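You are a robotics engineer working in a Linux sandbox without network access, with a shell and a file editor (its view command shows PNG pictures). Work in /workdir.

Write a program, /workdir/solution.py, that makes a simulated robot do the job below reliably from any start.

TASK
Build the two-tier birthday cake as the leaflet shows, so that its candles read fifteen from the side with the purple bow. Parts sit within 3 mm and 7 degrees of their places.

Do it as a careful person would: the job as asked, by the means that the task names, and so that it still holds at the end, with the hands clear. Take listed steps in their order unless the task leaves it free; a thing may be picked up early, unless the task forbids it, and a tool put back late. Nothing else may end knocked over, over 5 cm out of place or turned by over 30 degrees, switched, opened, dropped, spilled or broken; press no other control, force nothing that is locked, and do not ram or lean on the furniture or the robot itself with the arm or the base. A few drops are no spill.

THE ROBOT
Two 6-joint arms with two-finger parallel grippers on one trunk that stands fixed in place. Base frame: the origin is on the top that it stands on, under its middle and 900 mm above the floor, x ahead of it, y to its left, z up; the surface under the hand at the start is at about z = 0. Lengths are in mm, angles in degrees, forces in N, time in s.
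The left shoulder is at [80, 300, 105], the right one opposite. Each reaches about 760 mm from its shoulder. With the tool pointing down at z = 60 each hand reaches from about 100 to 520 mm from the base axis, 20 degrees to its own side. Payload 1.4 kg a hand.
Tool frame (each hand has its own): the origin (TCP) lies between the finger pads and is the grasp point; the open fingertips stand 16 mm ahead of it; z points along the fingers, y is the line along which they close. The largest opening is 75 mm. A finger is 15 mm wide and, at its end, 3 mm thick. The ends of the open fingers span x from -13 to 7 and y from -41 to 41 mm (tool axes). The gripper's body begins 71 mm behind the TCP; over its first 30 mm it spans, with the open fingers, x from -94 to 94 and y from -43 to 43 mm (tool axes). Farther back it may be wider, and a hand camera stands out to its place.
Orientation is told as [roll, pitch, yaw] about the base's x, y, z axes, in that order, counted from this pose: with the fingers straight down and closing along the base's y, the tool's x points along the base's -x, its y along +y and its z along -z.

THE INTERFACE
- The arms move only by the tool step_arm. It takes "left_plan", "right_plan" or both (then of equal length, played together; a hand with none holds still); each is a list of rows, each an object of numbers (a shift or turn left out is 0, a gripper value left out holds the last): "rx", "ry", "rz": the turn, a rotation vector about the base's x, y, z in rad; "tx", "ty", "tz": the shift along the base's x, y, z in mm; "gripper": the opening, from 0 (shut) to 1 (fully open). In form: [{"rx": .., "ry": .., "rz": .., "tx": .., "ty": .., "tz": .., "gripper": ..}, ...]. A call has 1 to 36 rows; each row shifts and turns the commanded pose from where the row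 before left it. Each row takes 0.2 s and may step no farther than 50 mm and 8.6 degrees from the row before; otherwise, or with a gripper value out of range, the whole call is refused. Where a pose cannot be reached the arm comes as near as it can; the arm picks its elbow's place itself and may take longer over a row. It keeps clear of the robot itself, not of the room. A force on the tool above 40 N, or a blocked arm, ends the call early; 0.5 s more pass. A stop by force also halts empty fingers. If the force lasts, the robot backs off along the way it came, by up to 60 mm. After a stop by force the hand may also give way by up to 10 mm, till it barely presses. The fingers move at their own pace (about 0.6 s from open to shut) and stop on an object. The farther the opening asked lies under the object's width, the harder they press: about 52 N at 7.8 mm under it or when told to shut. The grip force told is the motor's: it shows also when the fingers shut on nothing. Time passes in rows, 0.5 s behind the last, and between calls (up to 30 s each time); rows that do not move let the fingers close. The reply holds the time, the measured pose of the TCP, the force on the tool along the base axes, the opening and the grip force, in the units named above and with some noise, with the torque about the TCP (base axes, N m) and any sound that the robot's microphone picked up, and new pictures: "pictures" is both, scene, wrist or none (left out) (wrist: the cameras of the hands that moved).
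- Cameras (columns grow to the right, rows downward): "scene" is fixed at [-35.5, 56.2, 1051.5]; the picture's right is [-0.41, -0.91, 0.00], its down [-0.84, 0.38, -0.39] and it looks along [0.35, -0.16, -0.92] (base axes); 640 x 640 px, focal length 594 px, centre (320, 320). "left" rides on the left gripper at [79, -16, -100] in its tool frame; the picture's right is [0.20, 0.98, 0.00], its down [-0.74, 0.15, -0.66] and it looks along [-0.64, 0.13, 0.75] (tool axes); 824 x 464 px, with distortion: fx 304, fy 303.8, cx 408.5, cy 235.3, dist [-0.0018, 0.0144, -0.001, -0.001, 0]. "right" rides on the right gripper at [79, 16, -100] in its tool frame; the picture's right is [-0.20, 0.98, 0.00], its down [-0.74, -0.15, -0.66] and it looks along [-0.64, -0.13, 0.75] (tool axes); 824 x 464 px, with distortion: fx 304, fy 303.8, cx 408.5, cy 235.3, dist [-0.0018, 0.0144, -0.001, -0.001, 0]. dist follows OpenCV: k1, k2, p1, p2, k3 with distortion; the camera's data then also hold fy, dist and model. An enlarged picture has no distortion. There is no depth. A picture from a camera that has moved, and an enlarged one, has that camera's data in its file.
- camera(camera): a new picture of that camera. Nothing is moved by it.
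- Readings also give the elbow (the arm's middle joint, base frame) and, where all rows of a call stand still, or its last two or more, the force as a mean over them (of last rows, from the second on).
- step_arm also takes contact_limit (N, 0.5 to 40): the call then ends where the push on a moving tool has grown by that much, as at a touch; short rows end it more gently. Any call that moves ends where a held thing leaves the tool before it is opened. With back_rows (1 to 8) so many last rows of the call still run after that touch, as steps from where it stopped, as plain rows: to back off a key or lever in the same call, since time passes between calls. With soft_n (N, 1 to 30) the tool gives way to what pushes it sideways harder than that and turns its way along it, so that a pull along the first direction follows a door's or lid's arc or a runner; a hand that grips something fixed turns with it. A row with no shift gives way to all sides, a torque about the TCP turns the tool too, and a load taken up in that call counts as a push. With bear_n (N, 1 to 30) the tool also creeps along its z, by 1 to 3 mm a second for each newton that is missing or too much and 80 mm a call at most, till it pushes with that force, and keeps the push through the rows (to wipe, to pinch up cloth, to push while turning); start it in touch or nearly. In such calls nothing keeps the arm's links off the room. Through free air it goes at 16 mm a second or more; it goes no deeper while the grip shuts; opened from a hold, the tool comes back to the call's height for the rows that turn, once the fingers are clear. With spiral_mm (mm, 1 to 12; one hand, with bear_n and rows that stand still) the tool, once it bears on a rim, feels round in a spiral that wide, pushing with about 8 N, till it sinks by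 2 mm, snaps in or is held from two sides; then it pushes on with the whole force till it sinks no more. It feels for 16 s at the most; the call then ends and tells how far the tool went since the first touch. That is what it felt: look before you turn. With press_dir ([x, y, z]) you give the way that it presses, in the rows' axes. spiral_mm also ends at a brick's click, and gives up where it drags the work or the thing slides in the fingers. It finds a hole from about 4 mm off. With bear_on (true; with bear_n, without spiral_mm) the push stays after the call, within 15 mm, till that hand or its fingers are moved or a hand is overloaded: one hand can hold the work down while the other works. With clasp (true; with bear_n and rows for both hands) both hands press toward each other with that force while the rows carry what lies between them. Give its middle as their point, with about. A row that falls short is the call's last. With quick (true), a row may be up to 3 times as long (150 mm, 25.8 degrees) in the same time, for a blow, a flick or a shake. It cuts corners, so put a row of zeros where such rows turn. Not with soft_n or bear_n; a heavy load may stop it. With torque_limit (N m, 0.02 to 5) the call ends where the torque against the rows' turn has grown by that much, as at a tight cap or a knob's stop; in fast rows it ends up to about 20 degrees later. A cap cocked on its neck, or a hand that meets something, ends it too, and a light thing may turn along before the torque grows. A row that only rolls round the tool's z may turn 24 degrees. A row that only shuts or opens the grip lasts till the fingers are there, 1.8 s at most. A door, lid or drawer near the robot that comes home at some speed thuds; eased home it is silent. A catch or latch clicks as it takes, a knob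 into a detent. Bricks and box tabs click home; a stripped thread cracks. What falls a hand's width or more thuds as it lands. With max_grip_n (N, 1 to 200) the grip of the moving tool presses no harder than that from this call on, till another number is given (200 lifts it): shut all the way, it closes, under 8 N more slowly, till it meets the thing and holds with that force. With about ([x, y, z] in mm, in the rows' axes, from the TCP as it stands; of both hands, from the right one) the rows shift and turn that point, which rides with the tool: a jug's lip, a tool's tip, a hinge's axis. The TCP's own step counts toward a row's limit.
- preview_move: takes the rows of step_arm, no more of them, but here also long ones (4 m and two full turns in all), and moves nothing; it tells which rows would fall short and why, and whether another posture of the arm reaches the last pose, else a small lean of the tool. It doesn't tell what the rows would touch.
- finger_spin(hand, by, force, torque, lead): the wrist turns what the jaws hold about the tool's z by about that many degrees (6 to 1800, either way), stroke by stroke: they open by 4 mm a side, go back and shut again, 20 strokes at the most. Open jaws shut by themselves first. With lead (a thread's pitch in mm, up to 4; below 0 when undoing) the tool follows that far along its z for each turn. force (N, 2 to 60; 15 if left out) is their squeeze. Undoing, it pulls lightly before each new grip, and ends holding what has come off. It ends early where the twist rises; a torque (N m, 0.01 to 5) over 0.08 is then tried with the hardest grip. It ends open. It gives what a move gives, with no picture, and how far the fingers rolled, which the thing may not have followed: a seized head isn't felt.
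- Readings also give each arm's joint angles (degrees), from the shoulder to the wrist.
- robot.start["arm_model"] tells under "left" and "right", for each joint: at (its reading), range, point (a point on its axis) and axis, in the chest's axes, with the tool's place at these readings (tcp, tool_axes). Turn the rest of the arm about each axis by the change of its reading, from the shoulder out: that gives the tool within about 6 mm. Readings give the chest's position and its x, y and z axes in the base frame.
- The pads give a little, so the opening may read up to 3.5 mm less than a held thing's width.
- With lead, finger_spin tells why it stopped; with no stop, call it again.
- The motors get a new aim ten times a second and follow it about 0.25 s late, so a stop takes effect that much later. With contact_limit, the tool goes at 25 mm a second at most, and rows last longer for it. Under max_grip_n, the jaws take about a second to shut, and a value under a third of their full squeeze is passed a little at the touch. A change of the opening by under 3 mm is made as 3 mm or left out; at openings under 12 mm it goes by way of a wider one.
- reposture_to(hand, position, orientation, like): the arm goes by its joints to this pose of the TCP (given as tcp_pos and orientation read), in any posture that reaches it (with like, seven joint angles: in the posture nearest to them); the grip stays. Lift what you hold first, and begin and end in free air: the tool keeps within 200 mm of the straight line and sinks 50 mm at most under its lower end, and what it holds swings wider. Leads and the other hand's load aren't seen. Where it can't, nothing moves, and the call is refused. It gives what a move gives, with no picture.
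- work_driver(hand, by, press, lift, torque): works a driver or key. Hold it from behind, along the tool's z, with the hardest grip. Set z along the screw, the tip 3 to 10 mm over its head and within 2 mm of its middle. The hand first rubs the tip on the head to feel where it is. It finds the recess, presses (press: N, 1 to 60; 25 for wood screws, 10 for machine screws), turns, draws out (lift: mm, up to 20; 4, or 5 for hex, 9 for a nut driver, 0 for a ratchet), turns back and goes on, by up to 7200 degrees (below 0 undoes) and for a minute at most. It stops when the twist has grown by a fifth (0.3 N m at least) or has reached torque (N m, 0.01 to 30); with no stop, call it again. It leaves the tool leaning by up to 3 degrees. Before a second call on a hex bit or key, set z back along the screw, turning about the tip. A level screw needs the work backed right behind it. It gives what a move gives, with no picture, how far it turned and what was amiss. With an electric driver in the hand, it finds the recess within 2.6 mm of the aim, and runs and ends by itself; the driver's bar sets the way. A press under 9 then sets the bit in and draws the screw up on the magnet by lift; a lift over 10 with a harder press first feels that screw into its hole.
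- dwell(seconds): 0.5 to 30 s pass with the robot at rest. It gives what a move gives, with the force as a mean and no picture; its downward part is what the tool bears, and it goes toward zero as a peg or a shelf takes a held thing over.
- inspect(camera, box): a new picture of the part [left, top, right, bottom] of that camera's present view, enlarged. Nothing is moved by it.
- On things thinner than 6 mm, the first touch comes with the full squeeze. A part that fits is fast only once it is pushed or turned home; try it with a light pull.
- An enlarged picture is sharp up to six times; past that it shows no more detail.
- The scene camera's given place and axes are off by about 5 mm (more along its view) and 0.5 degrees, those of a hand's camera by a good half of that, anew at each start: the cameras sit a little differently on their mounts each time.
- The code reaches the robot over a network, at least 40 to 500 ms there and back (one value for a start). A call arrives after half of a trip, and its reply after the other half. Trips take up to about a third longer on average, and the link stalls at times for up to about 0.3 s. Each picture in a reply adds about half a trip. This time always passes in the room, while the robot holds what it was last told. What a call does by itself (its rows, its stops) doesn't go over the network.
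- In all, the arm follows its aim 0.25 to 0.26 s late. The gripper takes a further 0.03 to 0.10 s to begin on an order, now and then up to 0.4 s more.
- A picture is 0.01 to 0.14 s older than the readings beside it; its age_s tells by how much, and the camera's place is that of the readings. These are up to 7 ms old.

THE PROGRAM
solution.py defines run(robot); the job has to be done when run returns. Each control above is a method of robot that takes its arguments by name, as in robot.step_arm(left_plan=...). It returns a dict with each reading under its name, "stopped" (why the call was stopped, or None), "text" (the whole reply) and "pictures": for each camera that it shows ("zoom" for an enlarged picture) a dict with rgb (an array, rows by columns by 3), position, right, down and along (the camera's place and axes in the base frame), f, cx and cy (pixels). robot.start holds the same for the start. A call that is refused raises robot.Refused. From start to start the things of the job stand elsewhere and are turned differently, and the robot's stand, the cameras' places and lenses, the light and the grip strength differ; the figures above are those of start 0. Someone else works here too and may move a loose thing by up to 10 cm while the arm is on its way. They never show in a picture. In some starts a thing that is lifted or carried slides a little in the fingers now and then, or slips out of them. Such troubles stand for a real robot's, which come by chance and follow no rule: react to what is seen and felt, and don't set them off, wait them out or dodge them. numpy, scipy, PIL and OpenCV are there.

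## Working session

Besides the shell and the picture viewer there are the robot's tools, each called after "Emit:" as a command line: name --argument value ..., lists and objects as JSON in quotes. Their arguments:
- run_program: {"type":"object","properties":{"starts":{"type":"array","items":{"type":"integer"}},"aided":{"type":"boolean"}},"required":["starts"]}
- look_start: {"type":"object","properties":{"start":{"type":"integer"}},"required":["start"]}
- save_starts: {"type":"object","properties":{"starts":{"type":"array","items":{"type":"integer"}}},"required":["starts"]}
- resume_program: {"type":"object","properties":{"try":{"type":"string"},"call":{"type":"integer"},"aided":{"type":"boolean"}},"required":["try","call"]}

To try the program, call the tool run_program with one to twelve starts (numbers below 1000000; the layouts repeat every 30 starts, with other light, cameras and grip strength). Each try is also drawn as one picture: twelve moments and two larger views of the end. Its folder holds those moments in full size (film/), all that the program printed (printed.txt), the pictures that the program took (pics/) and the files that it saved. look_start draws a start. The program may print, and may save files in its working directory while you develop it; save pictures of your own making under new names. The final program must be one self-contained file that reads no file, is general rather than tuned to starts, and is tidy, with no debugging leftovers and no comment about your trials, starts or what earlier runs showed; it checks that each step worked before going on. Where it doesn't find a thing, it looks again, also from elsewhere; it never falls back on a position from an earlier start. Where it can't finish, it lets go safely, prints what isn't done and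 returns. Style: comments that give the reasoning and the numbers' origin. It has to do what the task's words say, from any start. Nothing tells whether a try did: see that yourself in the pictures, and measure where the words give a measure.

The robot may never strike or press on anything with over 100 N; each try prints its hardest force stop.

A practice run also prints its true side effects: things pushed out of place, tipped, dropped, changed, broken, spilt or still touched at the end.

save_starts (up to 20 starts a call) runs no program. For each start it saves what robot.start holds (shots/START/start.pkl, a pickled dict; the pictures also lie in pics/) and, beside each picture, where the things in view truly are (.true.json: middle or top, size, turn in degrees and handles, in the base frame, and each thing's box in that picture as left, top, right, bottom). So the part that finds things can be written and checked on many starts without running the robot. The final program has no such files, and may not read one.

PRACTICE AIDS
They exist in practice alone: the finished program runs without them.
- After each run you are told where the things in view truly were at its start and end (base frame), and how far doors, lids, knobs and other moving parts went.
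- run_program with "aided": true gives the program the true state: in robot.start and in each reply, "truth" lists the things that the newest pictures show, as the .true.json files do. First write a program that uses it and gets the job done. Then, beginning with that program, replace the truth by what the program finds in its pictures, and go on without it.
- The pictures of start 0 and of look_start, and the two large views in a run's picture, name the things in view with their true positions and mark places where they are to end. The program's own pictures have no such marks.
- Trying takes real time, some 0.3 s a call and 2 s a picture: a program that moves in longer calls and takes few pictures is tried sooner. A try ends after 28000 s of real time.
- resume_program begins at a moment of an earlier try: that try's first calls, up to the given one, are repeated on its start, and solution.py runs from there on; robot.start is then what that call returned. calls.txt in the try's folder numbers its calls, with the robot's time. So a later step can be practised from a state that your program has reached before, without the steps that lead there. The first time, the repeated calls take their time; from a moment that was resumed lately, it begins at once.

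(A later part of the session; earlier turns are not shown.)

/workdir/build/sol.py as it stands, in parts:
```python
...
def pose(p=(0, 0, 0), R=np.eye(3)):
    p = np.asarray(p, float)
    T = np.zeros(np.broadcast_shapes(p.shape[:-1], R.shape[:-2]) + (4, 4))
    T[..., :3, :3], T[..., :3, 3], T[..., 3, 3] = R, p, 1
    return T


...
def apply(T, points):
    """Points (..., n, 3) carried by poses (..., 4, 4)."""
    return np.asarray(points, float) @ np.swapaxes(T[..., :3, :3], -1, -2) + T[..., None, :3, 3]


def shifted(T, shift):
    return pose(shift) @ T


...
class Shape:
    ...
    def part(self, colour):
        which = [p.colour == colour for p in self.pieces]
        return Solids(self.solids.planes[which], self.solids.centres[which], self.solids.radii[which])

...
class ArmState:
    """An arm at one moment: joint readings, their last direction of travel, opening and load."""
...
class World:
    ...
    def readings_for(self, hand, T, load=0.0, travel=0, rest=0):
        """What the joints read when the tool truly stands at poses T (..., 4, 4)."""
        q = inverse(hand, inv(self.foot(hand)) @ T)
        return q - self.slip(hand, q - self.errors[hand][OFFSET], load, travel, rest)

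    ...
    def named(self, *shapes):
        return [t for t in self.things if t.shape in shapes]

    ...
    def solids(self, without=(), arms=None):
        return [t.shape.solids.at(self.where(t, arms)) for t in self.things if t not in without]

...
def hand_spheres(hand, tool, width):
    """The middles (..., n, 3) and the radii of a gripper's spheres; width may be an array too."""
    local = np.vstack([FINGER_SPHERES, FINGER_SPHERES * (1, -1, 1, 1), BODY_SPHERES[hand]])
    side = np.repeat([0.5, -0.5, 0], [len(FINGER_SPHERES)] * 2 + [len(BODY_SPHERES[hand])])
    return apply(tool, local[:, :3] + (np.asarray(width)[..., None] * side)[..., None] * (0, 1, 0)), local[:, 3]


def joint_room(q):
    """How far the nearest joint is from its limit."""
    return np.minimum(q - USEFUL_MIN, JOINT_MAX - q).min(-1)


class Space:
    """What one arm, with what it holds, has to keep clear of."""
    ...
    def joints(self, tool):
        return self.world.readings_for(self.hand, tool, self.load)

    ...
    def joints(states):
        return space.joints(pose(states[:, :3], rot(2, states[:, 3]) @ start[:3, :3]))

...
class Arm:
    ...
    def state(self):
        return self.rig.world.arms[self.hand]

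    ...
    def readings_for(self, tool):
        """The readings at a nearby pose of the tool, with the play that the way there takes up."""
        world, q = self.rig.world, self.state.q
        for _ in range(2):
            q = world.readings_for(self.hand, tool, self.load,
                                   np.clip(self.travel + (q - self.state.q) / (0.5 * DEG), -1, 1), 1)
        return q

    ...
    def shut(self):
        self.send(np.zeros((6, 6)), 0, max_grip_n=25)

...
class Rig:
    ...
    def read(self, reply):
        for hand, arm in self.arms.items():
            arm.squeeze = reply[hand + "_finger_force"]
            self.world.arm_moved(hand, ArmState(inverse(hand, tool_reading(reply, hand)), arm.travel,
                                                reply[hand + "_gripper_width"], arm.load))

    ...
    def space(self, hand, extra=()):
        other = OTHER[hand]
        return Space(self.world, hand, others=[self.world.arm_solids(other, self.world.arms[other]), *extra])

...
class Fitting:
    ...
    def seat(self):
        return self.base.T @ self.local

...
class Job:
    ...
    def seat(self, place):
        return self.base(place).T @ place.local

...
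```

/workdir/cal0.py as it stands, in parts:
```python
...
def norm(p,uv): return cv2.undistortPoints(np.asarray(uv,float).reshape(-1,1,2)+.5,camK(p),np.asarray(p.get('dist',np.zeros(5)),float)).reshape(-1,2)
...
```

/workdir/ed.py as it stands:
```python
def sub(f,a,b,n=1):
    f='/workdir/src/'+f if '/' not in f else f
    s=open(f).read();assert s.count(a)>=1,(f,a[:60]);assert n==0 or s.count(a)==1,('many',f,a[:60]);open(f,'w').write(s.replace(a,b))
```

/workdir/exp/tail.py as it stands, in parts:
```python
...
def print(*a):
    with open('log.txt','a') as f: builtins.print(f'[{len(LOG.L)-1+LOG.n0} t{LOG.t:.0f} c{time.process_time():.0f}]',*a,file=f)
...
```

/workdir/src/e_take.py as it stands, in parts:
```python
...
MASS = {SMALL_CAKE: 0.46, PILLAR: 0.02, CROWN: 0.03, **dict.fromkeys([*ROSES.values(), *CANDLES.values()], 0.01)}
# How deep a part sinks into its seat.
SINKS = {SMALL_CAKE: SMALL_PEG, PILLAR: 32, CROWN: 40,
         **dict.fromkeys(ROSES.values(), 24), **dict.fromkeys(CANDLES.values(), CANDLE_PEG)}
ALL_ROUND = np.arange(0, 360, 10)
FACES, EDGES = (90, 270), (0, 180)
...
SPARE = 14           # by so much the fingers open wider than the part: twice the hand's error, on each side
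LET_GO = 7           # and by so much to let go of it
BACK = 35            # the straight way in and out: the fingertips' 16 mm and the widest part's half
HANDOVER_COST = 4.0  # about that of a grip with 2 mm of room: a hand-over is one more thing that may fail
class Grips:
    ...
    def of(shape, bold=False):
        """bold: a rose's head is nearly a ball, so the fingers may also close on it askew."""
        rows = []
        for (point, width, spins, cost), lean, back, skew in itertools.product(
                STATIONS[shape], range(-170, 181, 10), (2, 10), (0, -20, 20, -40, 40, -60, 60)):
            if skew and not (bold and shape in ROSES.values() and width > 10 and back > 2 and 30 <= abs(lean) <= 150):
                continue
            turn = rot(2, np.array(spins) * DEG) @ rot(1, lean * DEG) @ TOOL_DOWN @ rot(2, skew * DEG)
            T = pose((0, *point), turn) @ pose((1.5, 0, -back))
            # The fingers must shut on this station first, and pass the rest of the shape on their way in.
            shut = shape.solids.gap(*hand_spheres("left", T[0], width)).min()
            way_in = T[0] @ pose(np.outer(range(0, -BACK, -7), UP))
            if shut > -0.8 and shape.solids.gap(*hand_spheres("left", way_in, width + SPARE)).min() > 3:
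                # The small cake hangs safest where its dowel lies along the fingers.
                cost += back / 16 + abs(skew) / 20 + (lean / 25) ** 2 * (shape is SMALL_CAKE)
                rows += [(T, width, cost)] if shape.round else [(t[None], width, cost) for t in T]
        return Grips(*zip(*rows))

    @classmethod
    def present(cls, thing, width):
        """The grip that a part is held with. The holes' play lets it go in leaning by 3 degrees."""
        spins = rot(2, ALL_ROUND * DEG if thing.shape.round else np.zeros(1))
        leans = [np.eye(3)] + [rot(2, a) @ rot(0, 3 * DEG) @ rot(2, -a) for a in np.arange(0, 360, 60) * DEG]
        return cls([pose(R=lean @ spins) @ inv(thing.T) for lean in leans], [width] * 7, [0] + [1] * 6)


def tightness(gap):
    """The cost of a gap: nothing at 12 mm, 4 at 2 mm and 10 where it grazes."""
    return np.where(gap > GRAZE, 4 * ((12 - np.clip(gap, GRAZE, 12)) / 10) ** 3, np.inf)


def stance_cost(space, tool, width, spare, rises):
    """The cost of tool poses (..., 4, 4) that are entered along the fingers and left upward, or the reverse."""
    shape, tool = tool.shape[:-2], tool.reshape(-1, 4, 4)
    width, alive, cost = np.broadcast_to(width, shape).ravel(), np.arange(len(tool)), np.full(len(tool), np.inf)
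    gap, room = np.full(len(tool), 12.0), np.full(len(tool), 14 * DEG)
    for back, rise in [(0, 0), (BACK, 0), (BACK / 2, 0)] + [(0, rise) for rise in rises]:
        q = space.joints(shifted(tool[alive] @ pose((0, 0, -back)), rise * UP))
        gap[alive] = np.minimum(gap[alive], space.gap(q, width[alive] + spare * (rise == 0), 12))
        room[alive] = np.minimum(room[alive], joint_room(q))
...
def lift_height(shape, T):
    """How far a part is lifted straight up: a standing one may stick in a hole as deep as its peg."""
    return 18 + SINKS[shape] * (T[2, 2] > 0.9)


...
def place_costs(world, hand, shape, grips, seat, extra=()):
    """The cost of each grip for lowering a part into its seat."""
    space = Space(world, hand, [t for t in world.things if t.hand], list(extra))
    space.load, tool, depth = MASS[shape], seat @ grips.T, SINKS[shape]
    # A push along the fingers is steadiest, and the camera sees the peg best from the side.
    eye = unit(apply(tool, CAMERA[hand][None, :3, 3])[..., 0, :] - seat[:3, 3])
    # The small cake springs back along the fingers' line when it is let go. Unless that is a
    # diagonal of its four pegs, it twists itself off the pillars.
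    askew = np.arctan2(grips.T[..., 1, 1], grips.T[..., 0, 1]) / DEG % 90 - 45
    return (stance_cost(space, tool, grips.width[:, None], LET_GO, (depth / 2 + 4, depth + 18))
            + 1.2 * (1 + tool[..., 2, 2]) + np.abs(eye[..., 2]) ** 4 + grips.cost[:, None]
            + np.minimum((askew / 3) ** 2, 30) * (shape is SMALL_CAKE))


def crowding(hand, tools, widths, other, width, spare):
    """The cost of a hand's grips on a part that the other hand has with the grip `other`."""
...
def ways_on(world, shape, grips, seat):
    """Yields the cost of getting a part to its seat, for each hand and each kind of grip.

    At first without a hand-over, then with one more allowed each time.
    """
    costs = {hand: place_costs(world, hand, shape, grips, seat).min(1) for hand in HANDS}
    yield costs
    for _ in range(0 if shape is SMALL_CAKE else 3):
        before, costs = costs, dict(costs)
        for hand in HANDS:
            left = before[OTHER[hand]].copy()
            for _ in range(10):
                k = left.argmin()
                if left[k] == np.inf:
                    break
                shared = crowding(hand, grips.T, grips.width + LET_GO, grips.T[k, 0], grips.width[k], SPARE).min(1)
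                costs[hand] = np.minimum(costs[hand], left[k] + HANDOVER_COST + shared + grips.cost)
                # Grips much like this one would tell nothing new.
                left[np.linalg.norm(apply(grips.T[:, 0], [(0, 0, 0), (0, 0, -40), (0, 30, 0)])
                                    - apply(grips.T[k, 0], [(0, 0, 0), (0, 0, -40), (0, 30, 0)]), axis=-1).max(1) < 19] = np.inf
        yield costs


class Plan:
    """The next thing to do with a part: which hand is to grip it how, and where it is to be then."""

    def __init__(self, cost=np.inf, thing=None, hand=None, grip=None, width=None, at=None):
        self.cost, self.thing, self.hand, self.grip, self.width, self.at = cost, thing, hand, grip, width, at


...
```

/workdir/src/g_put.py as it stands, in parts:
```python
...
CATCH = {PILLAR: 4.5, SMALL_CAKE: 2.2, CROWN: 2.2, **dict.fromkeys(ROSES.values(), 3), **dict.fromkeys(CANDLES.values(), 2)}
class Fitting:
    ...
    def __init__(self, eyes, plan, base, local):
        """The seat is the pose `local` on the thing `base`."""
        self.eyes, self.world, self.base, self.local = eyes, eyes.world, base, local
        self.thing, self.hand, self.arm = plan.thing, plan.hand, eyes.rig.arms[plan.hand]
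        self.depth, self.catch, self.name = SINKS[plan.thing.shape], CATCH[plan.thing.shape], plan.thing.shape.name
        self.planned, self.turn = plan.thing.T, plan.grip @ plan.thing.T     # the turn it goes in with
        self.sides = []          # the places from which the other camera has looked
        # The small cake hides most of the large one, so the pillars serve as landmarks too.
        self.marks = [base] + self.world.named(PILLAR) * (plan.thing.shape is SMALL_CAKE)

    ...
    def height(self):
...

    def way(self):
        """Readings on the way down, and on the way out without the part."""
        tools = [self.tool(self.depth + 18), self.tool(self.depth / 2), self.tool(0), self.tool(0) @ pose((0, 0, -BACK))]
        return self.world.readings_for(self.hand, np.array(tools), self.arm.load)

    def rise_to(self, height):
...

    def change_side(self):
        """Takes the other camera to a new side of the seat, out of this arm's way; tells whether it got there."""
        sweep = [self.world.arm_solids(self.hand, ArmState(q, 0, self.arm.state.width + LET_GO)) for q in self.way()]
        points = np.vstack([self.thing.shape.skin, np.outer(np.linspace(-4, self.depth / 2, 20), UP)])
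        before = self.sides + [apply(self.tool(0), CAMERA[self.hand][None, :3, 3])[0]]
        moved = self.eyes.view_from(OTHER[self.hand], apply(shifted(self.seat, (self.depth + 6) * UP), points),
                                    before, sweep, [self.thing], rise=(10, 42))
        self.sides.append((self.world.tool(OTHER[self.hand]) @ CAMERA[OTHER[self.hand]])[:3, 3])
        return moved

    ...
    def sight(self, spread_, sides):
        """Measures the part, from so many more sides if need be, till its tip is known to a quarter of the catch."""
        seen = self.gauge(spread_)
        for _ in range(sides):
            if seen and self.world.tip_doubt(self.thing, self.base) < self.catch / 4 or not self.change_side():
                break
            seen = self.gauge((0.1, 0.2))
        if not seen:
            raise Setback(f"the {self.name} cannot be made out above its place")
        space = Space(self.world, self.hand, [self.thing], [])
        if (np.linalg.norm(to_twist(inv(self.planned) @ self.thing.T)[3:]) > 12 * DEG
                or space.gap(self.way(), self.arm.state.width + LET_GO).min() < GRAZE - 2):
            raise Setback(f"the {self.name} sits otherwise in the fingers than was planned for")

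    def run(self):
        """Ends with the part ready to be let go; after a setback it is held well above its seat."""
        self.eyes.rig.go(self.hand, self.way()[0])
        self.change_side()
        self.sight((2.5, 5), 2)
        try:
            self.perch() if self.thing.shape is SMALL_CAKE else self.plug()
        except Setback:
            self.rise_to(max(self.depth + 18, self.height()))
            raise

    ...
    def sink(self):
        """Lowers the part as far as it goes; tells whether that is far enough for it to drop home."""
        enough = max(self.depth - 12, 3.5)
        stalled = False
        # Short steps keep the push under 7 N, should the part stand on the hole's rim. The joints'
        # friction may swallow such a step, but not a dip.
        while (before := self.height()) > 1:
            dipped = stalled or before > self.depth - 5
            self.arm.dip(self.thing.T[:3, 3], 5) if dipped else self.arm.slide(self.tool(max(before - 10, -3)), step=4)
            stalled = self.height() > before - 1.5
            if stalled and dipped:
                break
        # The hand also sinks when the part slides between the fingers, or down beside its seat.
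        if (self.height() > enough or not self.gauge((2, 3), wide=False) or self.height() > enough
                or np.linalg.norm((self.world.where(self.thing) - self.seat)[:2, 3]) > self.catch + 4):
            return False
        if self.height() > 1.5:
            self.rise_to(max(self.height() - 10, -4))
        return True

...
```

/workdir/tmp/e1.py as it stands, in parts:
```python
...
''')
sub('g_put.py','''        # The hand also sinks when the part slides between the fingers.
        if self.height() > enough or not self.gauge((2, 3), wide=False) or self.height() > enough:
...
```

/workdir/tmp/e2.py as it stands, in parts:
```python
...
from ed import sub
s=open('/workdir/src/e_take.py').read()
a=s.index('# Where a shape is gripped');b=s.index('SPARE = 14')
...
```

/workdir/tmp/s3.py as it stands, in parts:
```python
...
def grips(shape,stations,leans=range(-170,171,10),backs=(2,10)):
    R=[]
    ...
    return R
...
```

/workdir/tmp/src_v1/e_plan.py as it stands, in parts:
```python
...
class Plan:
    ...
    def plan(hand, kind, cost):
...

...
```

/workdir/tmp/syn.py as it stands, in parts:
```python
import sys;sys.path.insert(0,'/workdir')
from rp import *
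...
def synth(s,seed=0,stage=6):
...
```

```bash
cd /workdir; cat > tmp/e3.py <<'E'
import sys;sys.path.insert(0,'/workdir')
from ed import sub
sub('e_take.py','''            shut = shape.solids.gap(*hand_spheres("left", T[0], width)).min()
''','''            shut = shape.solids.gap(*hand_spheres("left", shifted(T[0], np.outer((0, 2, -2), UP)), width)).min(1)
''')
sub('e_take.py','''            if shut > -0.8 and shape.solids.gap(*hand_spheres("left", way_in, width + SPARE)).min() > 3:
''','''            if shut[0] > -0.8 and shape.solids.gap(*hand_spheres("left", way_in, width + SPARE)).min() > 3:
''')
sub('e_take.py','''                cost += back / 16 + abs(skew) / 20 + (lean / 25) ** 2 * (shape is SMALL_CAKE)
''','''                cost += back / 16 + abs(skew) / 20 + (lean / 25) ** 2 * (shape is SMALL_CAKE)
                # A digit's outline has steps, and a finger that is 2 mm off may close on the wrong one.
                cost += 4 * (shape in CANDLES.values() and shut.min() < -0.8)
''')
s=open('/workdir/src/e_take.py').read()
a=s.index('    @classmethod\n    def present');b=s.index('def tightness')
sub('e_take.py',s[a:b],'''    @classmethod
    def present(cls, thing, width):
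        """The grip that a part is held with. The holes' play lets it go in leaning by 3 degrees."""
        spins = rot(2, ALL_ROUND * DEG if thing.shape.round else np.zeros(1))
        leans = [np.eye(3)] + [rot(2, a) @ rot(0, 3 * DEG) @ rot(2, -a) for a in np.arange(0, 360, 60) * DEG]
        rows = [(pose(R=lean @ twist @ spins) @ inv(thing.T), width, (k > 0) + cost)
                for k, lean in enumerate(leans) for twist, cost in twists(thing.shape)]
        return cls(*zip(*rows))

    @functools.cache
    def giving(self, hand, kind):
        """The cost of each kind of grip for a hand from which the other is to take the part with this kind."""
        return crowding(hand, self.T, self.width + LET_GO, self.T[kind, 0], self.width[kind], SPARE).min(1)


def twists(shape):
    """The turns with which a part goes into its seat, and their costs: a slot has play for 4 degrees."""
    return [(rot(2, a * DEG), abs(a) / 3) for a in ((0, 4, -4) if shape in CANDLES.values() else (0,))]


''')
sub('e_take.py','''    costs = {hand: place_costs(world, hand, shape, grips, seat).min(1) for hand in HANDS}
''','''    costs = {hand: np.min([place_costs(world, hand, shape, grips, seat @ pose(R=twist)).min(1) + cost
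                           for twist, cost in twists(shape)], axis=0) for hand in HANDS}
''')
s=open('/workdir/src/e_take.py').read()
a=s.index('    for _ in range(0 if shape is SMALL_CAKE else 3):');b=s.index('class Plan:')
sub('e_take.py',s[a:b],'''    # Grips much like one that was tried tell little that is new; on a candle, though, every mm counts.
    most, alike = (10, 19) if shape.round else (120, 1)
    marks = apply(grips.T[:, 0], [(0, 0, 0), (0, 0, -40), (0, 30, 0)])
    for _ in range(0 if shape is SMALL_CAKE else 3):
        before, costs = costs, dict(costs)
        for hand in HANDS:
            left = before[OTHER[hand]].copy()
            for _ in range(most):
                k = left.argmin()
                if left[k] == np.inf:
                    break
                costs[hand] = np.minimum(costs[hand], left[k] + HANDOVER_COST + grips.giving(hand, k) + grips.cost)
                left[np.linalg.norm(marks - marks[k], axis=-1).max(1) < alike] = np.inf
        yield costs


''')
E
python3 tmp/e3.py; time python3 tmp/syn.py 0
```

```text
0 0 -179  | 5 9.6 r:w23,z65,l40 put 4.6 | 1 14.0 r:w12,z59,l0 l:w12,z20,l130(13) r:w17,z56,l60(9) put 2.5
1 0 177  | 1 2.3 l:w12,z46,l60 put 1.2 | 5 10.9 l:w12,z66,l40 r:w12,z29,l80(10) put 3.4
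2 0 177  | 1 2.3 l:w12,z46,l60 put 1.2 | 5 10.9 l:w12,z66,l40 r:w12,z29,l80(10) put 3.4
3 0 -90  | 5 12.9 r:w12,z61,l10 l:w12,z20,l120(12) r:w23,z58,l80(12) put 1.8 | 1 12.1 r:w12,z59,l10 l:w12,z23,l100(11) r:w17,z57,l50(9) put 0.7
4 0 176  | 5 12.8 r:w23,z59,l40 put 6.3 | 1 3.1 l:w12,z46,l60 put 1.2
5 0 99  | 1 32.7 r:w12,z31,l30 l:w12,z57,l100(22) r:w12,z14,l150(12) l:w17,z57,l50(7) put 0.5 | 5 11.5 r:w12,z59,l60 l:w12,z20,l150(11) r:w12,z63,l60(7) put 1.2
6 0 173  | 5 13.1 r:w23,z59,l40 put 6.6 | 1 13.3 r:w12,z67,l10 l:w12,z28,l90(12) put 5.3
7 0 -2  | 1 inf NO GRIP | 5 10.9 r:w12,z66,l40 l:w12,z29,l80(10) put 3.4
8 0 177  | 1 11.4 r:w12,z64,l40 l:w12,z29,l80(10) put 3.4 | 5 10.9 l:w12,z66,l40 r:w12,z29,l80(10) put 3.4
9 0 -177  | 1 2.3 l:w12,z46,l60 put 1.2 | 5 11.0 l:w12,z64,l50 r:w12,z29,l80(10) put 3.4
10 0 179  | 5 8.2 r:w23,z65,l40 put 3.6 | 1 12.7 r:w12,z59,l10 l:w12,z23,l100(12) r:w17,z54,l70(8) put 2.2
11 0 -179  | 5 10.5 r:w12,z45,l40 put 5.8 | 1 4.3 l:w12,z46,l60 put 1.2
12 0 -178  | 1 13.7 r:w12,z59,l10 l:w12,z20,l120(13) r:w17,z57,l50(10) put 2.4 | 5 7.7 r:w12,z45,l40 put 5.3
13 0 175  | 1 2.3 l:w12,z46,l60 put 1.2 | 5 11.3 l:w12,z63,l60 r:w12,z29,l80(11) put 3.4
14 0 177  | 1 2.3 l:w12,z46,l60 put 1.2 | 5 11.0 r:w12,z45,l40 put 7.6
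15 0 85  | 5 11.8 r:w12,z69,l10 l:w12,z20,l120(13) r:w12,z63,l60(9) put 3.4 | 1 33.0 r:w12,z31,l30 l:w12,z57,l100(22) r:w12,z17,l130(12) l:w17,z57,l50(7) put 0.7
16 0 179  | 1 14.5 r:w12,z67,l10 l:w12,z28,l90(14) put 5.3 | 5 11.2 r:w12,z52,l40 put 6.2
17 0 92  | 5 12.2 r:w12,z61,l0 l:w27,z28,l100(17) put 8.1 | 1 32.8 r:w12,z31,l30 l:w12,z57,l100(22) r:w12,z15,l140(12) l:w17,z49,l100(8) put 1.9
18 0 92  | 1 11.6 l:w12,z57,l60 r:w12,z20,l150(12) l:w17,z57,l50(7) put 0.5 | 5 8.3 r:w12,z45,l30 put 5.8
19 0 -175  | 5 5.1 r:w23,z63,l50 put 0.9 | 1 5.2 r:w17,z59,l40 put 1.7
20 0 5  | 1 inf NO GRIP | 5 10.9 r:w12,z66,l40 l:w12,z29,l80(10) put 3.4
21 0 174  | 1 4.3 l:w12,z46,l60 put 1.2 | 5 11.0 l:w12,z64,l50 r:w12,z29,l80(10) put 3.4
22 0 177  | 5 18.2 r:w12,z45,l10 l:w4,z0,l130(19) r:w27,z36,l50(13) put 6.4 | 1 13.3 r:w12,z67,l10 l:w12,z28,l90(12) put 5.3
23 0 173  | 1 15.2 l:w12,z64,l40 put 3.8 | 5 11.3 l:w12,z63,l60 r:w12,z29,l80(11) put 3.4
24 0 -178  | 5 9.8 r:w27,z36,l50 put 4.9 | 1 5.4 l:w12,z46,l60 put 1.2
25 0 -178  | 5 7.3 r:w23,z65,l40 put 2.5 | 1 12.2 r:w12,z59,l10 l:w12,z23,l100(12) r:w17,z57,l50(8) put 1.2
26 0 -178  | 1 10.1 l:w12,z64,l40 put 3.9 | 5 11.0 l:w12,z64,l50 r:w12,z29,l80(10) put 3.4
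27 0 176  | 5 18.0 r:w12,z45,l10 l:w4,z0,l130(18) r:w27,z38,l40(12) put 5.8 | 1 13.5 r:w12,z67,l0 l:w12,z28,l90(13) put 5.3
28 0 -178  | 5 8.2 r:w23,z65,l40 put 3.5 | 1 12.6 r:w12,z59,l10 l:w12,z20,l140(12) r:w17,z56,l60(8) put 1.4
29 0 -9  | 1 12.1 r:w12,z44,l0 l:w23,z24,l90(12) r:w12,z54,l100(11) put 3.6 | 5 13.4 r:w12,z69,l20 l:w12,z28,l90(12) put 5.3
real	2m11.245s
user	2m8.316s
sys	0m2.462s
```

```bash
cd /workdir; cat > tmp/s4.py <<'E'
import sys;sys.path.insert(0,'/workdir');sys.path.insert(0,'/workdir/tmp')
from syn import *
for s in (7,20):
    n='candle 1';w=synth(s);sm=w.named(SMALL_CAKE)[0];seat=sm.T@pose((*SLOTS[n],SMALL_TOP-CANDLE_PEG));cr=w.named(CROWN)[0]
    for h in HANDS:
      for yaw in (0,4,8,12,20):
        G=[(pose(R=rot(2,y*DEG))@pose((0,0,z),rot(2,sp*DEG)@rot(1,l*DEG)@TOOL_DOWN)@pose((1.5,0,-b)),(z,sp,l,b,y)) for z in (22,25,29,35,42,57) for sp in (90,270) for l in range(-110,111,10) for b in (2,10) for y in {yaw,-yaw}]
        T=np.array([g[0] for g in G]);sp=Space(w,h,[cr],[]);C=CROWN.solids.at(cr.T);gs=[];cs=[];rs=[]
        for z,b in ((0,0),(0,17),(0,35),(13,0),(24,0),(36,0)):
            tool=shifted(seat@T@pose((0,0,-b)),z*UP);rs.append(joint_room(sp.joints(tool))/DEG)
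            m,r=hand_spheres(h,tool,12+7*(z==0));gs.append(sp.solids.gap(m,r,12).min(1));cs.append(C.gap(m,r,12).min(1))
        gs,cs,rs=map(np.array,(gs,cs,rs));sc=np.minimum(np.minimum(gs.min(0)+1,cs[:5].min(0)),(rs[:5].min(0)-3)/2)
        for k in np.argsort(-sc)[:2]: print(s,h,G[k][1],'room',rs[:,k].round(),'crown',cs[:,k].round(1),'rest',gs[:,k].min().round(1))
E
python3 tmp/s4.py | head -20; grep -c "at \[" runs/027_*/log.txt | tr '\n' ' '; grep -h "SETBACK" runs/027_*/log.txt | cut -d' ' -f5- | sort | uniq -c | sort -rn
```

```text
7 left (29, 270, -90, 10, 0) room [47. 45. 43. 47. 47. 47.] crown [ 1.2  6.2 11.7 -0.7 -1.7 -4.6] rest -2.1
7 left (35, 270, -90, 10, 0) room [47. 45. 43. 47. 47. 47.] crown [-0.5  6.2 11.7 -1.2 -3.2 -4. ] rest 1.5
7 left (29, 270, -90, 10, -4) room [42. 40. 38. 42. 42. 42.] crown [ 3.3  7.9 12.   1.3  0.3 -2.6] rest 0.3
7 left (35, 270, -90, 10, -4) room [42. 40. 38. 42. 42. 42.] crown [ 0.1  7.9 12.   0.9 -1.2 -2.4] rest 4.5
7 left (29, 270, -90, 10, -8) room [37. 35. 33. 37. 37. 37.] crown [ 4.6  9.3 12.   3.4  2.2 -0.6] rest 1.5
7 left (35, 270, -90, 10, -8) room [37. 35. 33. 37. 37. 37.] crown [ 1.6  9.3 12.   2.5  0.8 -1.1] rest 7.5
7 left (35, 270, -90, 10, -12) room [32. 30. 28. 32. 32. 32.] crown [ 3.5 10.8 12.   3.8  2.8  0.2] rest 7.5
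7 left (29, 270, -90, 10, -12) room [32. 30. 28. 32. 32. 32.] crown [ 6.  10.8 12.   4.9  3.5  1.3] rest 1.5
7 left (35, 270, -90, 10, -20) room [22. 20. 18. 22. 22. 22.] crown [ 7.4 12.  12.   6.5  5.7  2.8] rest 7.5
7 left (29, 270, -80, 10, -20) room [25. 23. 21. 25. 25. 25.] crown [ 5.3 12.  12.   5.8  4.2  2.6] rest 3.5
7 right (22, 270, 40, 2, 0) room [ 6.  1. -4.  3.  1. -2.] crown [ 8.8 12.  12.  12.  10.1  6.6] rest -4.1
7 right (25, 270, 40, 2, 0) room [ 5.  0. -5.  2. -0. -3.] crown [ 8.8 12.  12.  12.   9.2  6.9] rest -2.9
7 right (25, 270, 40, 2, -4) room [ 8.  3. -2.  5.  3.  0.] crown [ 9.1 12.  12.  12.   8.5  6.8] rest -2.9
7 right (29, 270, 40, 2, -4) room [ 7.  2. -3.  4.  2. -1.] crown [ 9.1 12.  12.  10.9  7.9  6.5] rest 0.3
7 right (29, 270, 50, 2, -8) room [13.  6.  0. 10.  7.  4.] crown [ 9.4 12.  12.  12.   8.1  6.7] rest -0.3
7 right (29, 270, 40, 2, -8) room [10.  5. -0.  7.  5.  2.] crown [ 9.2 12.  12.  10.   7.3  6.4] rest 0.3
7 right (29, 270, 50, 2, -12) room [17. 10.  4. 14. 11.  9.] crown [ 9.3 12.  12.  11.5  7.6  6.6] rest -0.3
7 right (35, 90, -60, 2, -12) room [20. 12.  4. 18. 15. 13.] crown [ 2.3 12.  12.   2.6  1.7  2. ] rest 4.6
7 right (35, 90, -70, 10, -20) room [22. 20. 11. 22. 22. 22.] crown [ 8.9 12.  12.   9.7  7.9  6.6] rest 9.0
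7 right (29, 90, -70, 10, -20) room [22. 20. 13. 22. 22. 22.] crown [ 9.4 12.  12.   9.8  8.8  6.4] rest 3.0
runs/027_start181/log.txt:5 runs/027_start183/log.txt:8 runs/027_start184/log.txt:2 runs/027_start185/log.txt:6 runs/027_start187/log.txt:3 runs/027_start190/log.txt:1 runs/027_start195/log.txt:4 runs/027_start197/log.txt:16 runs/027_start198/log.txt:15 runs/027_start200/log.txt:5 runs/027_start203/log.txt:0 runs/027_start209/log.txt:5      24 no clear route for the right arm
     22 the small cake is not as it was
     12 the fingers missed the candle 1
     12 no grip suits the candle 1
     11 the right arm stopped: stopped in row 1 (right hand): the held thing left the tool; the commanded pose is now the measured one
     11 no grip suits the yellow rose
     10 the small cake cannot be made out above its place
      4 the left arm stopped: stopped in row 1 (left hand): the held thing left the tool; the commanded pose is now the measured one
      4 the fingers missed the small cake
      3 the small cake sits otherwise in the fingers than was planned for
      3 the small cake cannot be stood true on the pillars
      2 the small cake is not seen in its place
      2 the right arm stopped: out of reach
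      2 the red rose calls for another grip
      2 the pillar sits otherwise in the fingers than was planned for
      2 the left arm would pass a joint's limit
      2 the left arm stopped: out of reach
      2 no clear route for the left arm
      1 the yellow rose sits otherwise in the fingers than was planned for
      1 the small cake could not be made out in the hand
      1 the small cake could not be got to its place with that grip
      1 the right arm stopped: stopped in row 7 (right hand): the held thing left the tool; the commanded pose is now the measured one
      1 the right arm stopped: stopped in row 4 (right hand): the held thing left the tool; the commanded pose is now the measured one
      1 the right arm stopped: stopped in row 23 (right hand): the arm was blocked; the commanded pose is now the measured one
      1 the red rose sits otherwise in the fingers than was planned for
      1 the crown sits otherwise in the fingers than was planned for
      1 no grip suits the small cake
      1 no grip suits the pillar
```

```bash
cd /workdir; cat > tmp/e4.py <<'E'
import sys;sys.path.insert(0,'/workdir')
from ed import sub
sub('e_take.py','''# How deep a part sinks into its seat.
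SINKS = {SMALL_CAKE: SMALL_PEG, PILLAR: 32, CROWN: 40,
         **dict.fromkeys(ROSES.values(), 24), **dict.fromkeys(CANDLES.values(), CANDLE_PEG)}
''','''# The heights above its seat at which a part is let go, enters its hole, and is brought by the free move.
# A candle leaves the fingers little room between the cake's top and the crown's head.
HEIGHTS = {SMALL_CAKE: (0, SMALL_PEG, SMALL_PEG + 18), PILLAR: (0, 32, 50), CROWN: (0, 40, 58),
           **dict.fromkeys(ROSES.values(), (0, 24, 42)), **dict.fromkeys(CANDLES.values(), (3, CANDLE_PEG, 30))}
''')
sub('e_take.py','return 18 + SINKS[shape] * (T[2, 2] > 0.9)','return 18 + HEIGHTS[shape][1] * (T[2, 2] > 0.9)')
sub('e_take.py','''    space.load, tool, depth = MASS[shape], seat @ grips.T, SINKS[shape]
''','''    low, depth, hover = HEIGHTS[shape]
    space.load, tool = MASS[shape], shifted(seat, low * UP) @ grips.T
''')
sub('e_take.py','LET_GO, (depth / 2 + 4, depth + 18))','LET_GO, (depth / 2 + 4, hover - low))')
sub('g_put.py','''        self.depth, self.catch, self.name = SINKS[plan.thing.shape], CATCH[plan.thing.shape], plan.thing.shape.name
''','''        self.low, self.depth, self.hover = HEIGHTS[plan.thing.shape]
        self.catch, self.name = CATCH[plan.thing.shape], plan.thing.shape.name
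''')
sub('g_put.py','''        """Readings on the way down, and on the way out without the part."""
        tools = [self.tool(self.depth + 18), self.tool(self.depth / 2), self.tool(0), self.tool(0) @ pose((0, 0, -BACK))]
        return self.world.readings_for(self.hand, np.array(tools), self.arm.load)
''','''        """Readings and openings on the way down, and on the way out without the part."""
        tools = [self.tool(self.hover), self.tool(self.depth / 2), self.tool(self.low), self.tool(self.low) @ pose((0, 0, -BACK))]
        return (self.world.readings_for(self.hand, np.array(tools), self.arm.load),
                self.arm.state.width + LET_GO * np.array([0, 0, 1, 1]))
''')
sub('g_put.py','ArmState(q, 0, self.arm.state.width + LET_GO)) for q in self.way()]','ArmState(q, 0, width)) for q, width in zip(*self.way())]')
sub('g_put.py','space.gap(self.way(), self.arm.state.width + LET_GO).min() < GRAZE - 2','space.gap(*self.way()).min() < GRAZE - 2')
sub('g_put.py','self.eyes.rig.go(self.hand, self.way()[0])','self.eyes.rig.go(self.hand, self.way()[0][0])')
sub('g_put.py','self.rise_to(max(self.depth + 18, self.height()))','self.rise_to(max(self.hover, self.height()))')
sub('g_put.py','''        enough = max(self.depth - 12, 3.5)
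''','''        enough = self.depth - 12
''')
sub('g_put.py','''        while (before := self.height()) > 1:
''','''        while (before := self.height()) > self.low + 1:
''')
sub('g_put.py','self.tool(max(before - 10, -3)), step=4)','self.tool(max(before - 10, self.low - 3)), step=4)')
sub('g_put.py','''        if self.height() > 1.5:
            self.rise_to(max(self.height() - 10, -4))
''','''        if self.height() > self.low + 1.5:
            self.rise_to(max(self.height() - 10, self.low - 4))
''')
E
python3 tmp/e4.py; grep -n SINKS src/*.py exp/tail.py; time python3 tmp/syn.py 0,1,2 7,20,5,15,17,22,27,6,3,29
```

```text
7 0 -2  | 1 21.0 r:w12,z65,l30 l:w12,z28,l90(17) put 11.2 | 5 9.1 r:w12,z66,l40 l:w12,z29,l80(8) put 1.7
7 1 -2  | 1 21.7 r:w12,z65,l30 l:w12,z28,l90(17) put 11.2 | 5 9.1 r:w12,z66,l40 l:w12,z29,l80(8) put 1.7
7 2 -2  | 1 19.2 r:w12,z65,l30 l:w12,z28,l90(17) put 11.1 | 5 9.1 r:w12,z66,l40 l:w12,z29,l80(8) put 1.7
20 0 5  | 1 20.7 r:w12,z67,l20 l:w12,z28,l90(19) put 11.1 | 5 9.1 r:w12,z66,l40 l:w12,z29,l80(8) put 1.7
20 1 5  | 1 20.6 r:w12,z67,l20 l:w12,z28,l90(19) put 11.1 | 5 9.1 r:w12,z66,l40 l:w12,z29,l80(8) put 1.7
20 2 5  | 1 20.4 r:w12,z67,l20 l:w12,z28,l90(19) put 11.1 | 5 9.1 r:w12,z66,l40 l:w12,z29,l80(8) put 1.7
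5 0 99  | 1 20.0 r:w17,z62,l0 l:w23,z22,l80(20) put 8.8 | 5 11.7 r:w12,z59,l60 l:w27,z28,l100(13) put 4.8
5 1 99  | 1 20.0 r:w17,z62,l0 l:w23,z22,l80(20) put 8.8 | 5 11.7 r:w12,z59,l60 l:w27,z28,l100(14) put 4.8
5 2 99  | 1 20.0 r:w17,z62,l0 l:w23,z22,l80(19) put 8.8 | 5 11.7 r:w12,z59,l60 l:w27,z28,l100(13) put 4.8
15 0 85  | 5 10.4 r:w12,z69,l10 l:w27,z30,l90(10) put 1.8 | 1 20.1 r:w17,z62,l0 l:w23,z22,l80(19) put 8.8
15 1 85  | 5 10.4 r:w12,z69,l10 l:w27,z30,l90(11) put 1.8 | 1 20.4 r:w17,z62,l0 l:w23,z22,l80(19) put 8.8
15 2 85  | 5 8.8 r:w12,z38,l30 put 4.7 | 1 20.0 r:w17,z62,l0 l:w23,z22,l80(19) put 8.8
17 0 92  | 5 10.8 r:w12,z61,l0 l:w27,z28,l100(19) r:w4,z-1,l150(14) l:w27,z35,l60(7) put 0.9 | 1 20.1 r:w17,z62,l0 l:w23,z22,l80(20) put 8.8
17 1 92  | 5 10.7 r:w12,z61,l0 l:w27,z28,l100(14) put 4.9 | 1 20.0 r:w17,z62,l0 l:w23,z22,l80(19) put 8.8
17 2 92  | 5 10.8 r:w12,z61,l0 l:w27,z30,l90(14) put 1.8 | 1 20.1 r:w17,z62,l0 l:w23,z22,l80(19) put 8.8
22 0 177  | 5 17.5 r:w12,z45,l10 l:w4,z0,l130(18) r:w27,z36,l50(12) put 5.3 | 1 10.6 r:w12,z67,l10 l:w12,z28,l90(9) put 2.7
22 1 177  | 5 17.2 r:w12,z45,l10 l:w4,z0,l130(18) r:w27,z36,l50(12) put 5.0 | 1 10.5 r:w12,z67,l10 l:w12,z28,l90(9) put 2.7
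22 2 177  | 5 18.9 r:w12,z69,l10 l:w12,z28,l90(18) put 9.0 | 1 10.9 r:w12,z67,l10 l:w12,z28,l90(9) put 2.7
27 0 176  | 5 17.1 r:w12,z45,l10 l:w4,z0,l130(18) r:w27,z36,l50(12) put 5.0 | 1 10.7 r:w12,z67,l0 l:w12,z28,l90(10) put 2.7
27 1 176  | 5 18.9 r:w12,z69,l10 l:w12,z28,l90(18) put 9.0 | 1 11.1 r:w12,z67,l0 l:w12,z28,l90(10) put 2.7
27 2 176  | 5 17.6 r:w12,z45,l0 l:w4,z0,l130(18) r:w27,z36,l50(13) put 5.4 | 1 10.9 r:w12,z67,l0 l:w12,z28,l90(10) put 2.7
6 0 173  | 5 13.1 r:w23,z59,l40 put 6.6 | 1 10.5 r:w12,z67,l10 l:w12,z28,l90(9) put 2.7
6 1 173  | 5 16.5 r:w12,z45,l0 l:w4,z-1,l140(17) r:w27,z38,l40(13) put 5.5 | 1 11.0 r:w12,z67,l10 l:w12,z28,l90(9) put 2.7
6 2 173  | 5 9.8 r:w23,z65,l40 put 5.2 | 1 10.3 r:w12,z67,l10 l:w12,z28,l90(9) put 2.7
3 0 -90  | 5 12.9 r:w12,z61,l10 l:w12,z20,l120(12) r:w23,z58,l80(13) put 2.0 | 1 12.0 r:w12,z59,l10 l:w12,z23,l100(11) r:w17,z50,l90(8) put 1.5
3 1 -90  | 5 12.5 r:w12,z61,l10 l:w12,z20,l120(12) r:w23,z58,l80(11) put 2.0 | 1 11.8 r:w12,z59,l0 l:w12,z20,l130(11) r:w17,z57,l50(7) put 0.7
3 2 -90  | 5 12.9 r:w12,z61,l10 l:w12,z20,l120(12) r:w23,z66,l30(19) put 4.9 | 1 12.1 r:w12,z59,l10 l:w12,z23,l100(11) r:w17,z57,l50(7) put 0.7
29 0 -9  | 5 11.2 r:w12,z69,l10 l:w12,z28,l90(10) put 2.7 | 1 11.9 r:w12,z44,l0 l:w23,z24,l90(12) r:w12,z57,l80(7) put 2.0
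29 1 -9  | 5 10.8 r:w12,z69,l20 l:w12,z28,l90(9) put 2.7 | 1 11.8 r:w12,z59,l0 l:w12,z20,l140(11) r:w12,z61,l60(7) put 1.3
29 2 -9  | 5 12.7 r:w12,z68,l20 l:w12,z28,l90(8) put 2.7 | 1 12.4 r:w12,z44,l0 l:w23,z24,l90(12) r:w12,z57,l80(7) put 2.0
real	2m6.322s
user	2m4.728s
sys	0m0.949s
```

```bash
cd /workdir; python3 - <<'E'
from ed import sub
sub('e_take.py','(3, CANDLE_PEG, 30)','(5, CANDLE_PEG, 30)')
sub('g_put.py','''        enough = self.depth - 12
''','''        enough = max(self.depth - 12, self.low + 3.5)
''')
E
for s in 190 203 181 187; do echo "== $s"; grep -v "  see" runs/027_start$s/log.txt | grep -v "gauge\|poke\|change_side\|sits \|checkpoint\|let go" | tail -n +1 | awk 'p{print} /SETBACK|seek/{if(!p){p=1;print}}' | cut -c1-190 | head -22; done
```

```text
== 190
[72 t215 c55] SETBACK the right arm stopped: out of reach
[72 t215 c55] the right arm stopped: out of reach
[72 t215 c57] plan_pick pillar right cost 0.7 w24 z90 lean 30 at None from [388.  80.   8.] tilt 0 (1s)
[79 t222 c57] refused right [47. 33. 69. 49.  3. -1.] row 2: the arm would meet the other arm; short by 6.0 mm and 0.0 degrees; no cle
[84 t234 c57] shut (23.0, 21.5) (0s)
[87 t236 c57] plan_held pillar right cost 0.4 w25 z87 lean 32 at None (0s)
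[113 t266 c59] plan_pick pillar left cost 0.7 w24 z90 lean 40 at None from [322. 283.   9.] tilt 1 (1s)
[124 t284 c59] shut (23.0, 21.9) (0s)
[127 t287 c60] plan_held pillar left cost 0.5 w25 z90 lean 39 at None (0s)
[157 t326 c62] plan_pick pillar right cost 4.1 w18 z70 lean 70 at None from [330. 269.  28.] tilt 100 (1s)
[172 t359 c62] shut (21.9, 21.7) (0s)
[175 t361 c62] plan_held pillar right cost 0.9 w24 z70 lean 70 at None (0s)
[202 t396 c64] plan_pick pillar left cost 5.1 w24 z91 lean 70 at None from [456. 238.  26.] tilt 97 (0s)
[212 t410 c64] shut (23.2, 20.9) (0s)
[215 t412 c64] plan_held pillar left cost 0.8 w25 z90 lean 69 at None (0s)
[296 t496 c68] plan_pick yellow rose left cost 5.3 w30 z37 lean 70 at None from [448. 294.  15.] tilt 90 (0s)
[306 t515 c68] shut (30.2, 22.3) (0s)
[309 t517 c68] plan_held yellow rose left cost 4.2 w32 z36 lean 74 at None (0s)
[347 t559 c71] plan_pick red rose left cost 9.3 w5 z8 lean 150 at None from [317. 211.  58.] tilt 179 (1s)
[358 t578 c71] shut (4.8, 25.2) (0s)
[369 t595 c79] refind 0.29 (7s)
[373 t611 c80] plan_held red rose right cost 7.0 w30 z44 lean 40 at [415. 108. 130.] (1s)
== 203
[180 t325 c78] SETBACK no grip suits the pillar
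[180 t325 c78] no grip suits the pillar
[198 t369 c79] find_missing [] (0s)
[201 t374 c82] find_missing [] (3s)
[292 t591 c98] find_missing [] (12s)
[292 t591 c98] seek pillar (20s)
[381 t796 c119] find_missing [] (17s)
[478 t1027 c131] find_missing [] (8s)
[574 t1269 c146] find_missing [] (11s)
[606 t1347 c147] SETBACK the left arm stopped: out of reach
[669 t1509 c156] find_missing [] (6s)
[768 t1738 c170] find_missing [] (10s)
[869 t1974 c183] find_missing [] (10s)
[965 t2208 c201] find_missing [('pillar', 0.67, [373, 416, 41], 11)] (14s)
[965 t2208 c201] plan_pick pillar left cost 0.7 w24 z90 lean 30 at None from [380. 410.  -5.] tilt 11 (0s)
[983 t2267 c206] find_missing [] (4s)
[995 t2297 c212] find_missing [] (5s)
[1062 t2431 c214] refused right [ 23. -52. 133.  64. -11.  -1.] row 10: the arm would meet the robot's body; short by 3.0 mm and 1.0 degrees; an
[1088 t2495 c224] find_missing [] (8s)
[1088 t2495 c224] seek pillar (22s)
[1180 t2715 c235] find_missing [('pillar', 0.66, [351, 414, 23], 116)] (8s)
[1180 t2715 c235] Traceback (most recent call last):
== 181
[328 t685 c84] SETBACK the red rose calls for another grip
[331 t688 c84] the red rose calls for another grip
[331 t688 c89] plan_pick red rose left cost 18.3 w30 z32 lean 100 at None from [660. 313.  -0.] tilt 62 (5s)
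[346 t724 c90] shut (30.4, 23.0) (0s)
[346 t724 c90] SETBACK the left arm would pass a joint's limit
[352 t730 c90] the left arm would pass a joint's limit
[352 t730 c96] plan_pick red rose left cost 16.1 w30 z30 lean 110 at None from [660. 313.   2.] tilt 65 (5s)
[367 t756 c96] shut (30.9, 22.4) (0s)
[370 t759 c101] refind 0.62 (5s)
[370 t759 c104] plan_held red rose right cost 13.0 w5 z0 lean 180 at [ 256. -132.  132.] (3s)
[374 t777 c104] refused right [ 31. -27. 137.  68. -42.   3.] row 14: the arm would meet the robot's body; short by 6.0 mm and 6.0 degrees; an
[386 t803 c105] shut (4.5, 26.7) (0s)
[403 t834 c109] plan_held red rose left cost 7.1 w30 z44 lean 40 at [407. 228. 150.] (2s)
[413 t865 c118] refind 0.87 (8s)
[419 t883 c118] shut (31.4, 23.1) (0s)
[428 t898 c118] plan_held red rose left cost 1.8 w33 z48 lean 47 at None (0s)
[458 t950 c122] plan_pick yellow rose left cost 8.9 w5 z8 lean 140 at None from [420. 266.  49.] tilt 137 (2s)
[468 t967 c122] shut (4.6, 26.3) (0s)
[479 t988 c125] plan_held yellow rose right cost 7.0 w30 z44 lean 40 at [430.  41. 126.] (1s)
[487 t1014 c130] refind 0.88 (5s)
[494 t1029 c130] shut (30.2, 22.3) (0s)
[503 t1042 c131] plan_held yellow rose right cost 1.5 w32 z45 lean 43 at None (0s)
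== 187
[475 t898 c88] SETBACK the red rose calls for another grip
[478 t900 c88] the red rose calls for another grip
[478 t900 c89] plan_pick red rose left cost 13.9 w5 z15 lean 70 at None from [630.  91.  15.] tilt 87 (1s)
[488 t913 c89] shut (4.1, 24.6) (0s)
[492 t916 c90] plan_held red rose right cost 7.3 w30 z44 lean 40 at [397.  21. 169.] (0s)
[506 t950 c90] shut (30.6, 22.1) (0s)
[515 t963 c91] plan_held red rose right cost 1.9 w33 z44 lean 42 at None (0s)
[547 t1004 c93] plan_pick small cake right cost 5.9 w12 z86 lean 30 at None from [ 313. -430.   23.] tilt 1 (1s)
[565 t1026 c93] shut_gently (9.0, 8.6) (0s)
[567 t1029 c93] SETBACK the right arm stopped: stopped in row 4 (right hand): the held thing left the tool; the commanded pose is now the measured one
[573 t1036 c93] the right arm stopped: stopped in row 4 (right hand): the held thing left the tool; the commanded pose is now the measured one
[573 t1036 c94] plan_pick small cake right cost 6.1 w12 z86 lean 30 at None from [ 313. -429.   23.] tilt 0 (1s)
[576 t1039 c94] SETBACK the small cake is not as it was
[579 t1041 c94] the small cake is not as it was
[598 t1088 c98] find_missing [] (3s)
[608 t1120 c103] find_missing [] (4s)
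[699 t1333 c110] find_missing [] (4s)
[699 t1333 c110] seek small cake (16s)
[800 t1604 c119] find_missing [] (5s)
[899 t1850 c128] find_missing [] (6s)
[996 t2097 c138] find_missing [] (6s)
[1094 t2332 c146] find_missing [] (4s)
```

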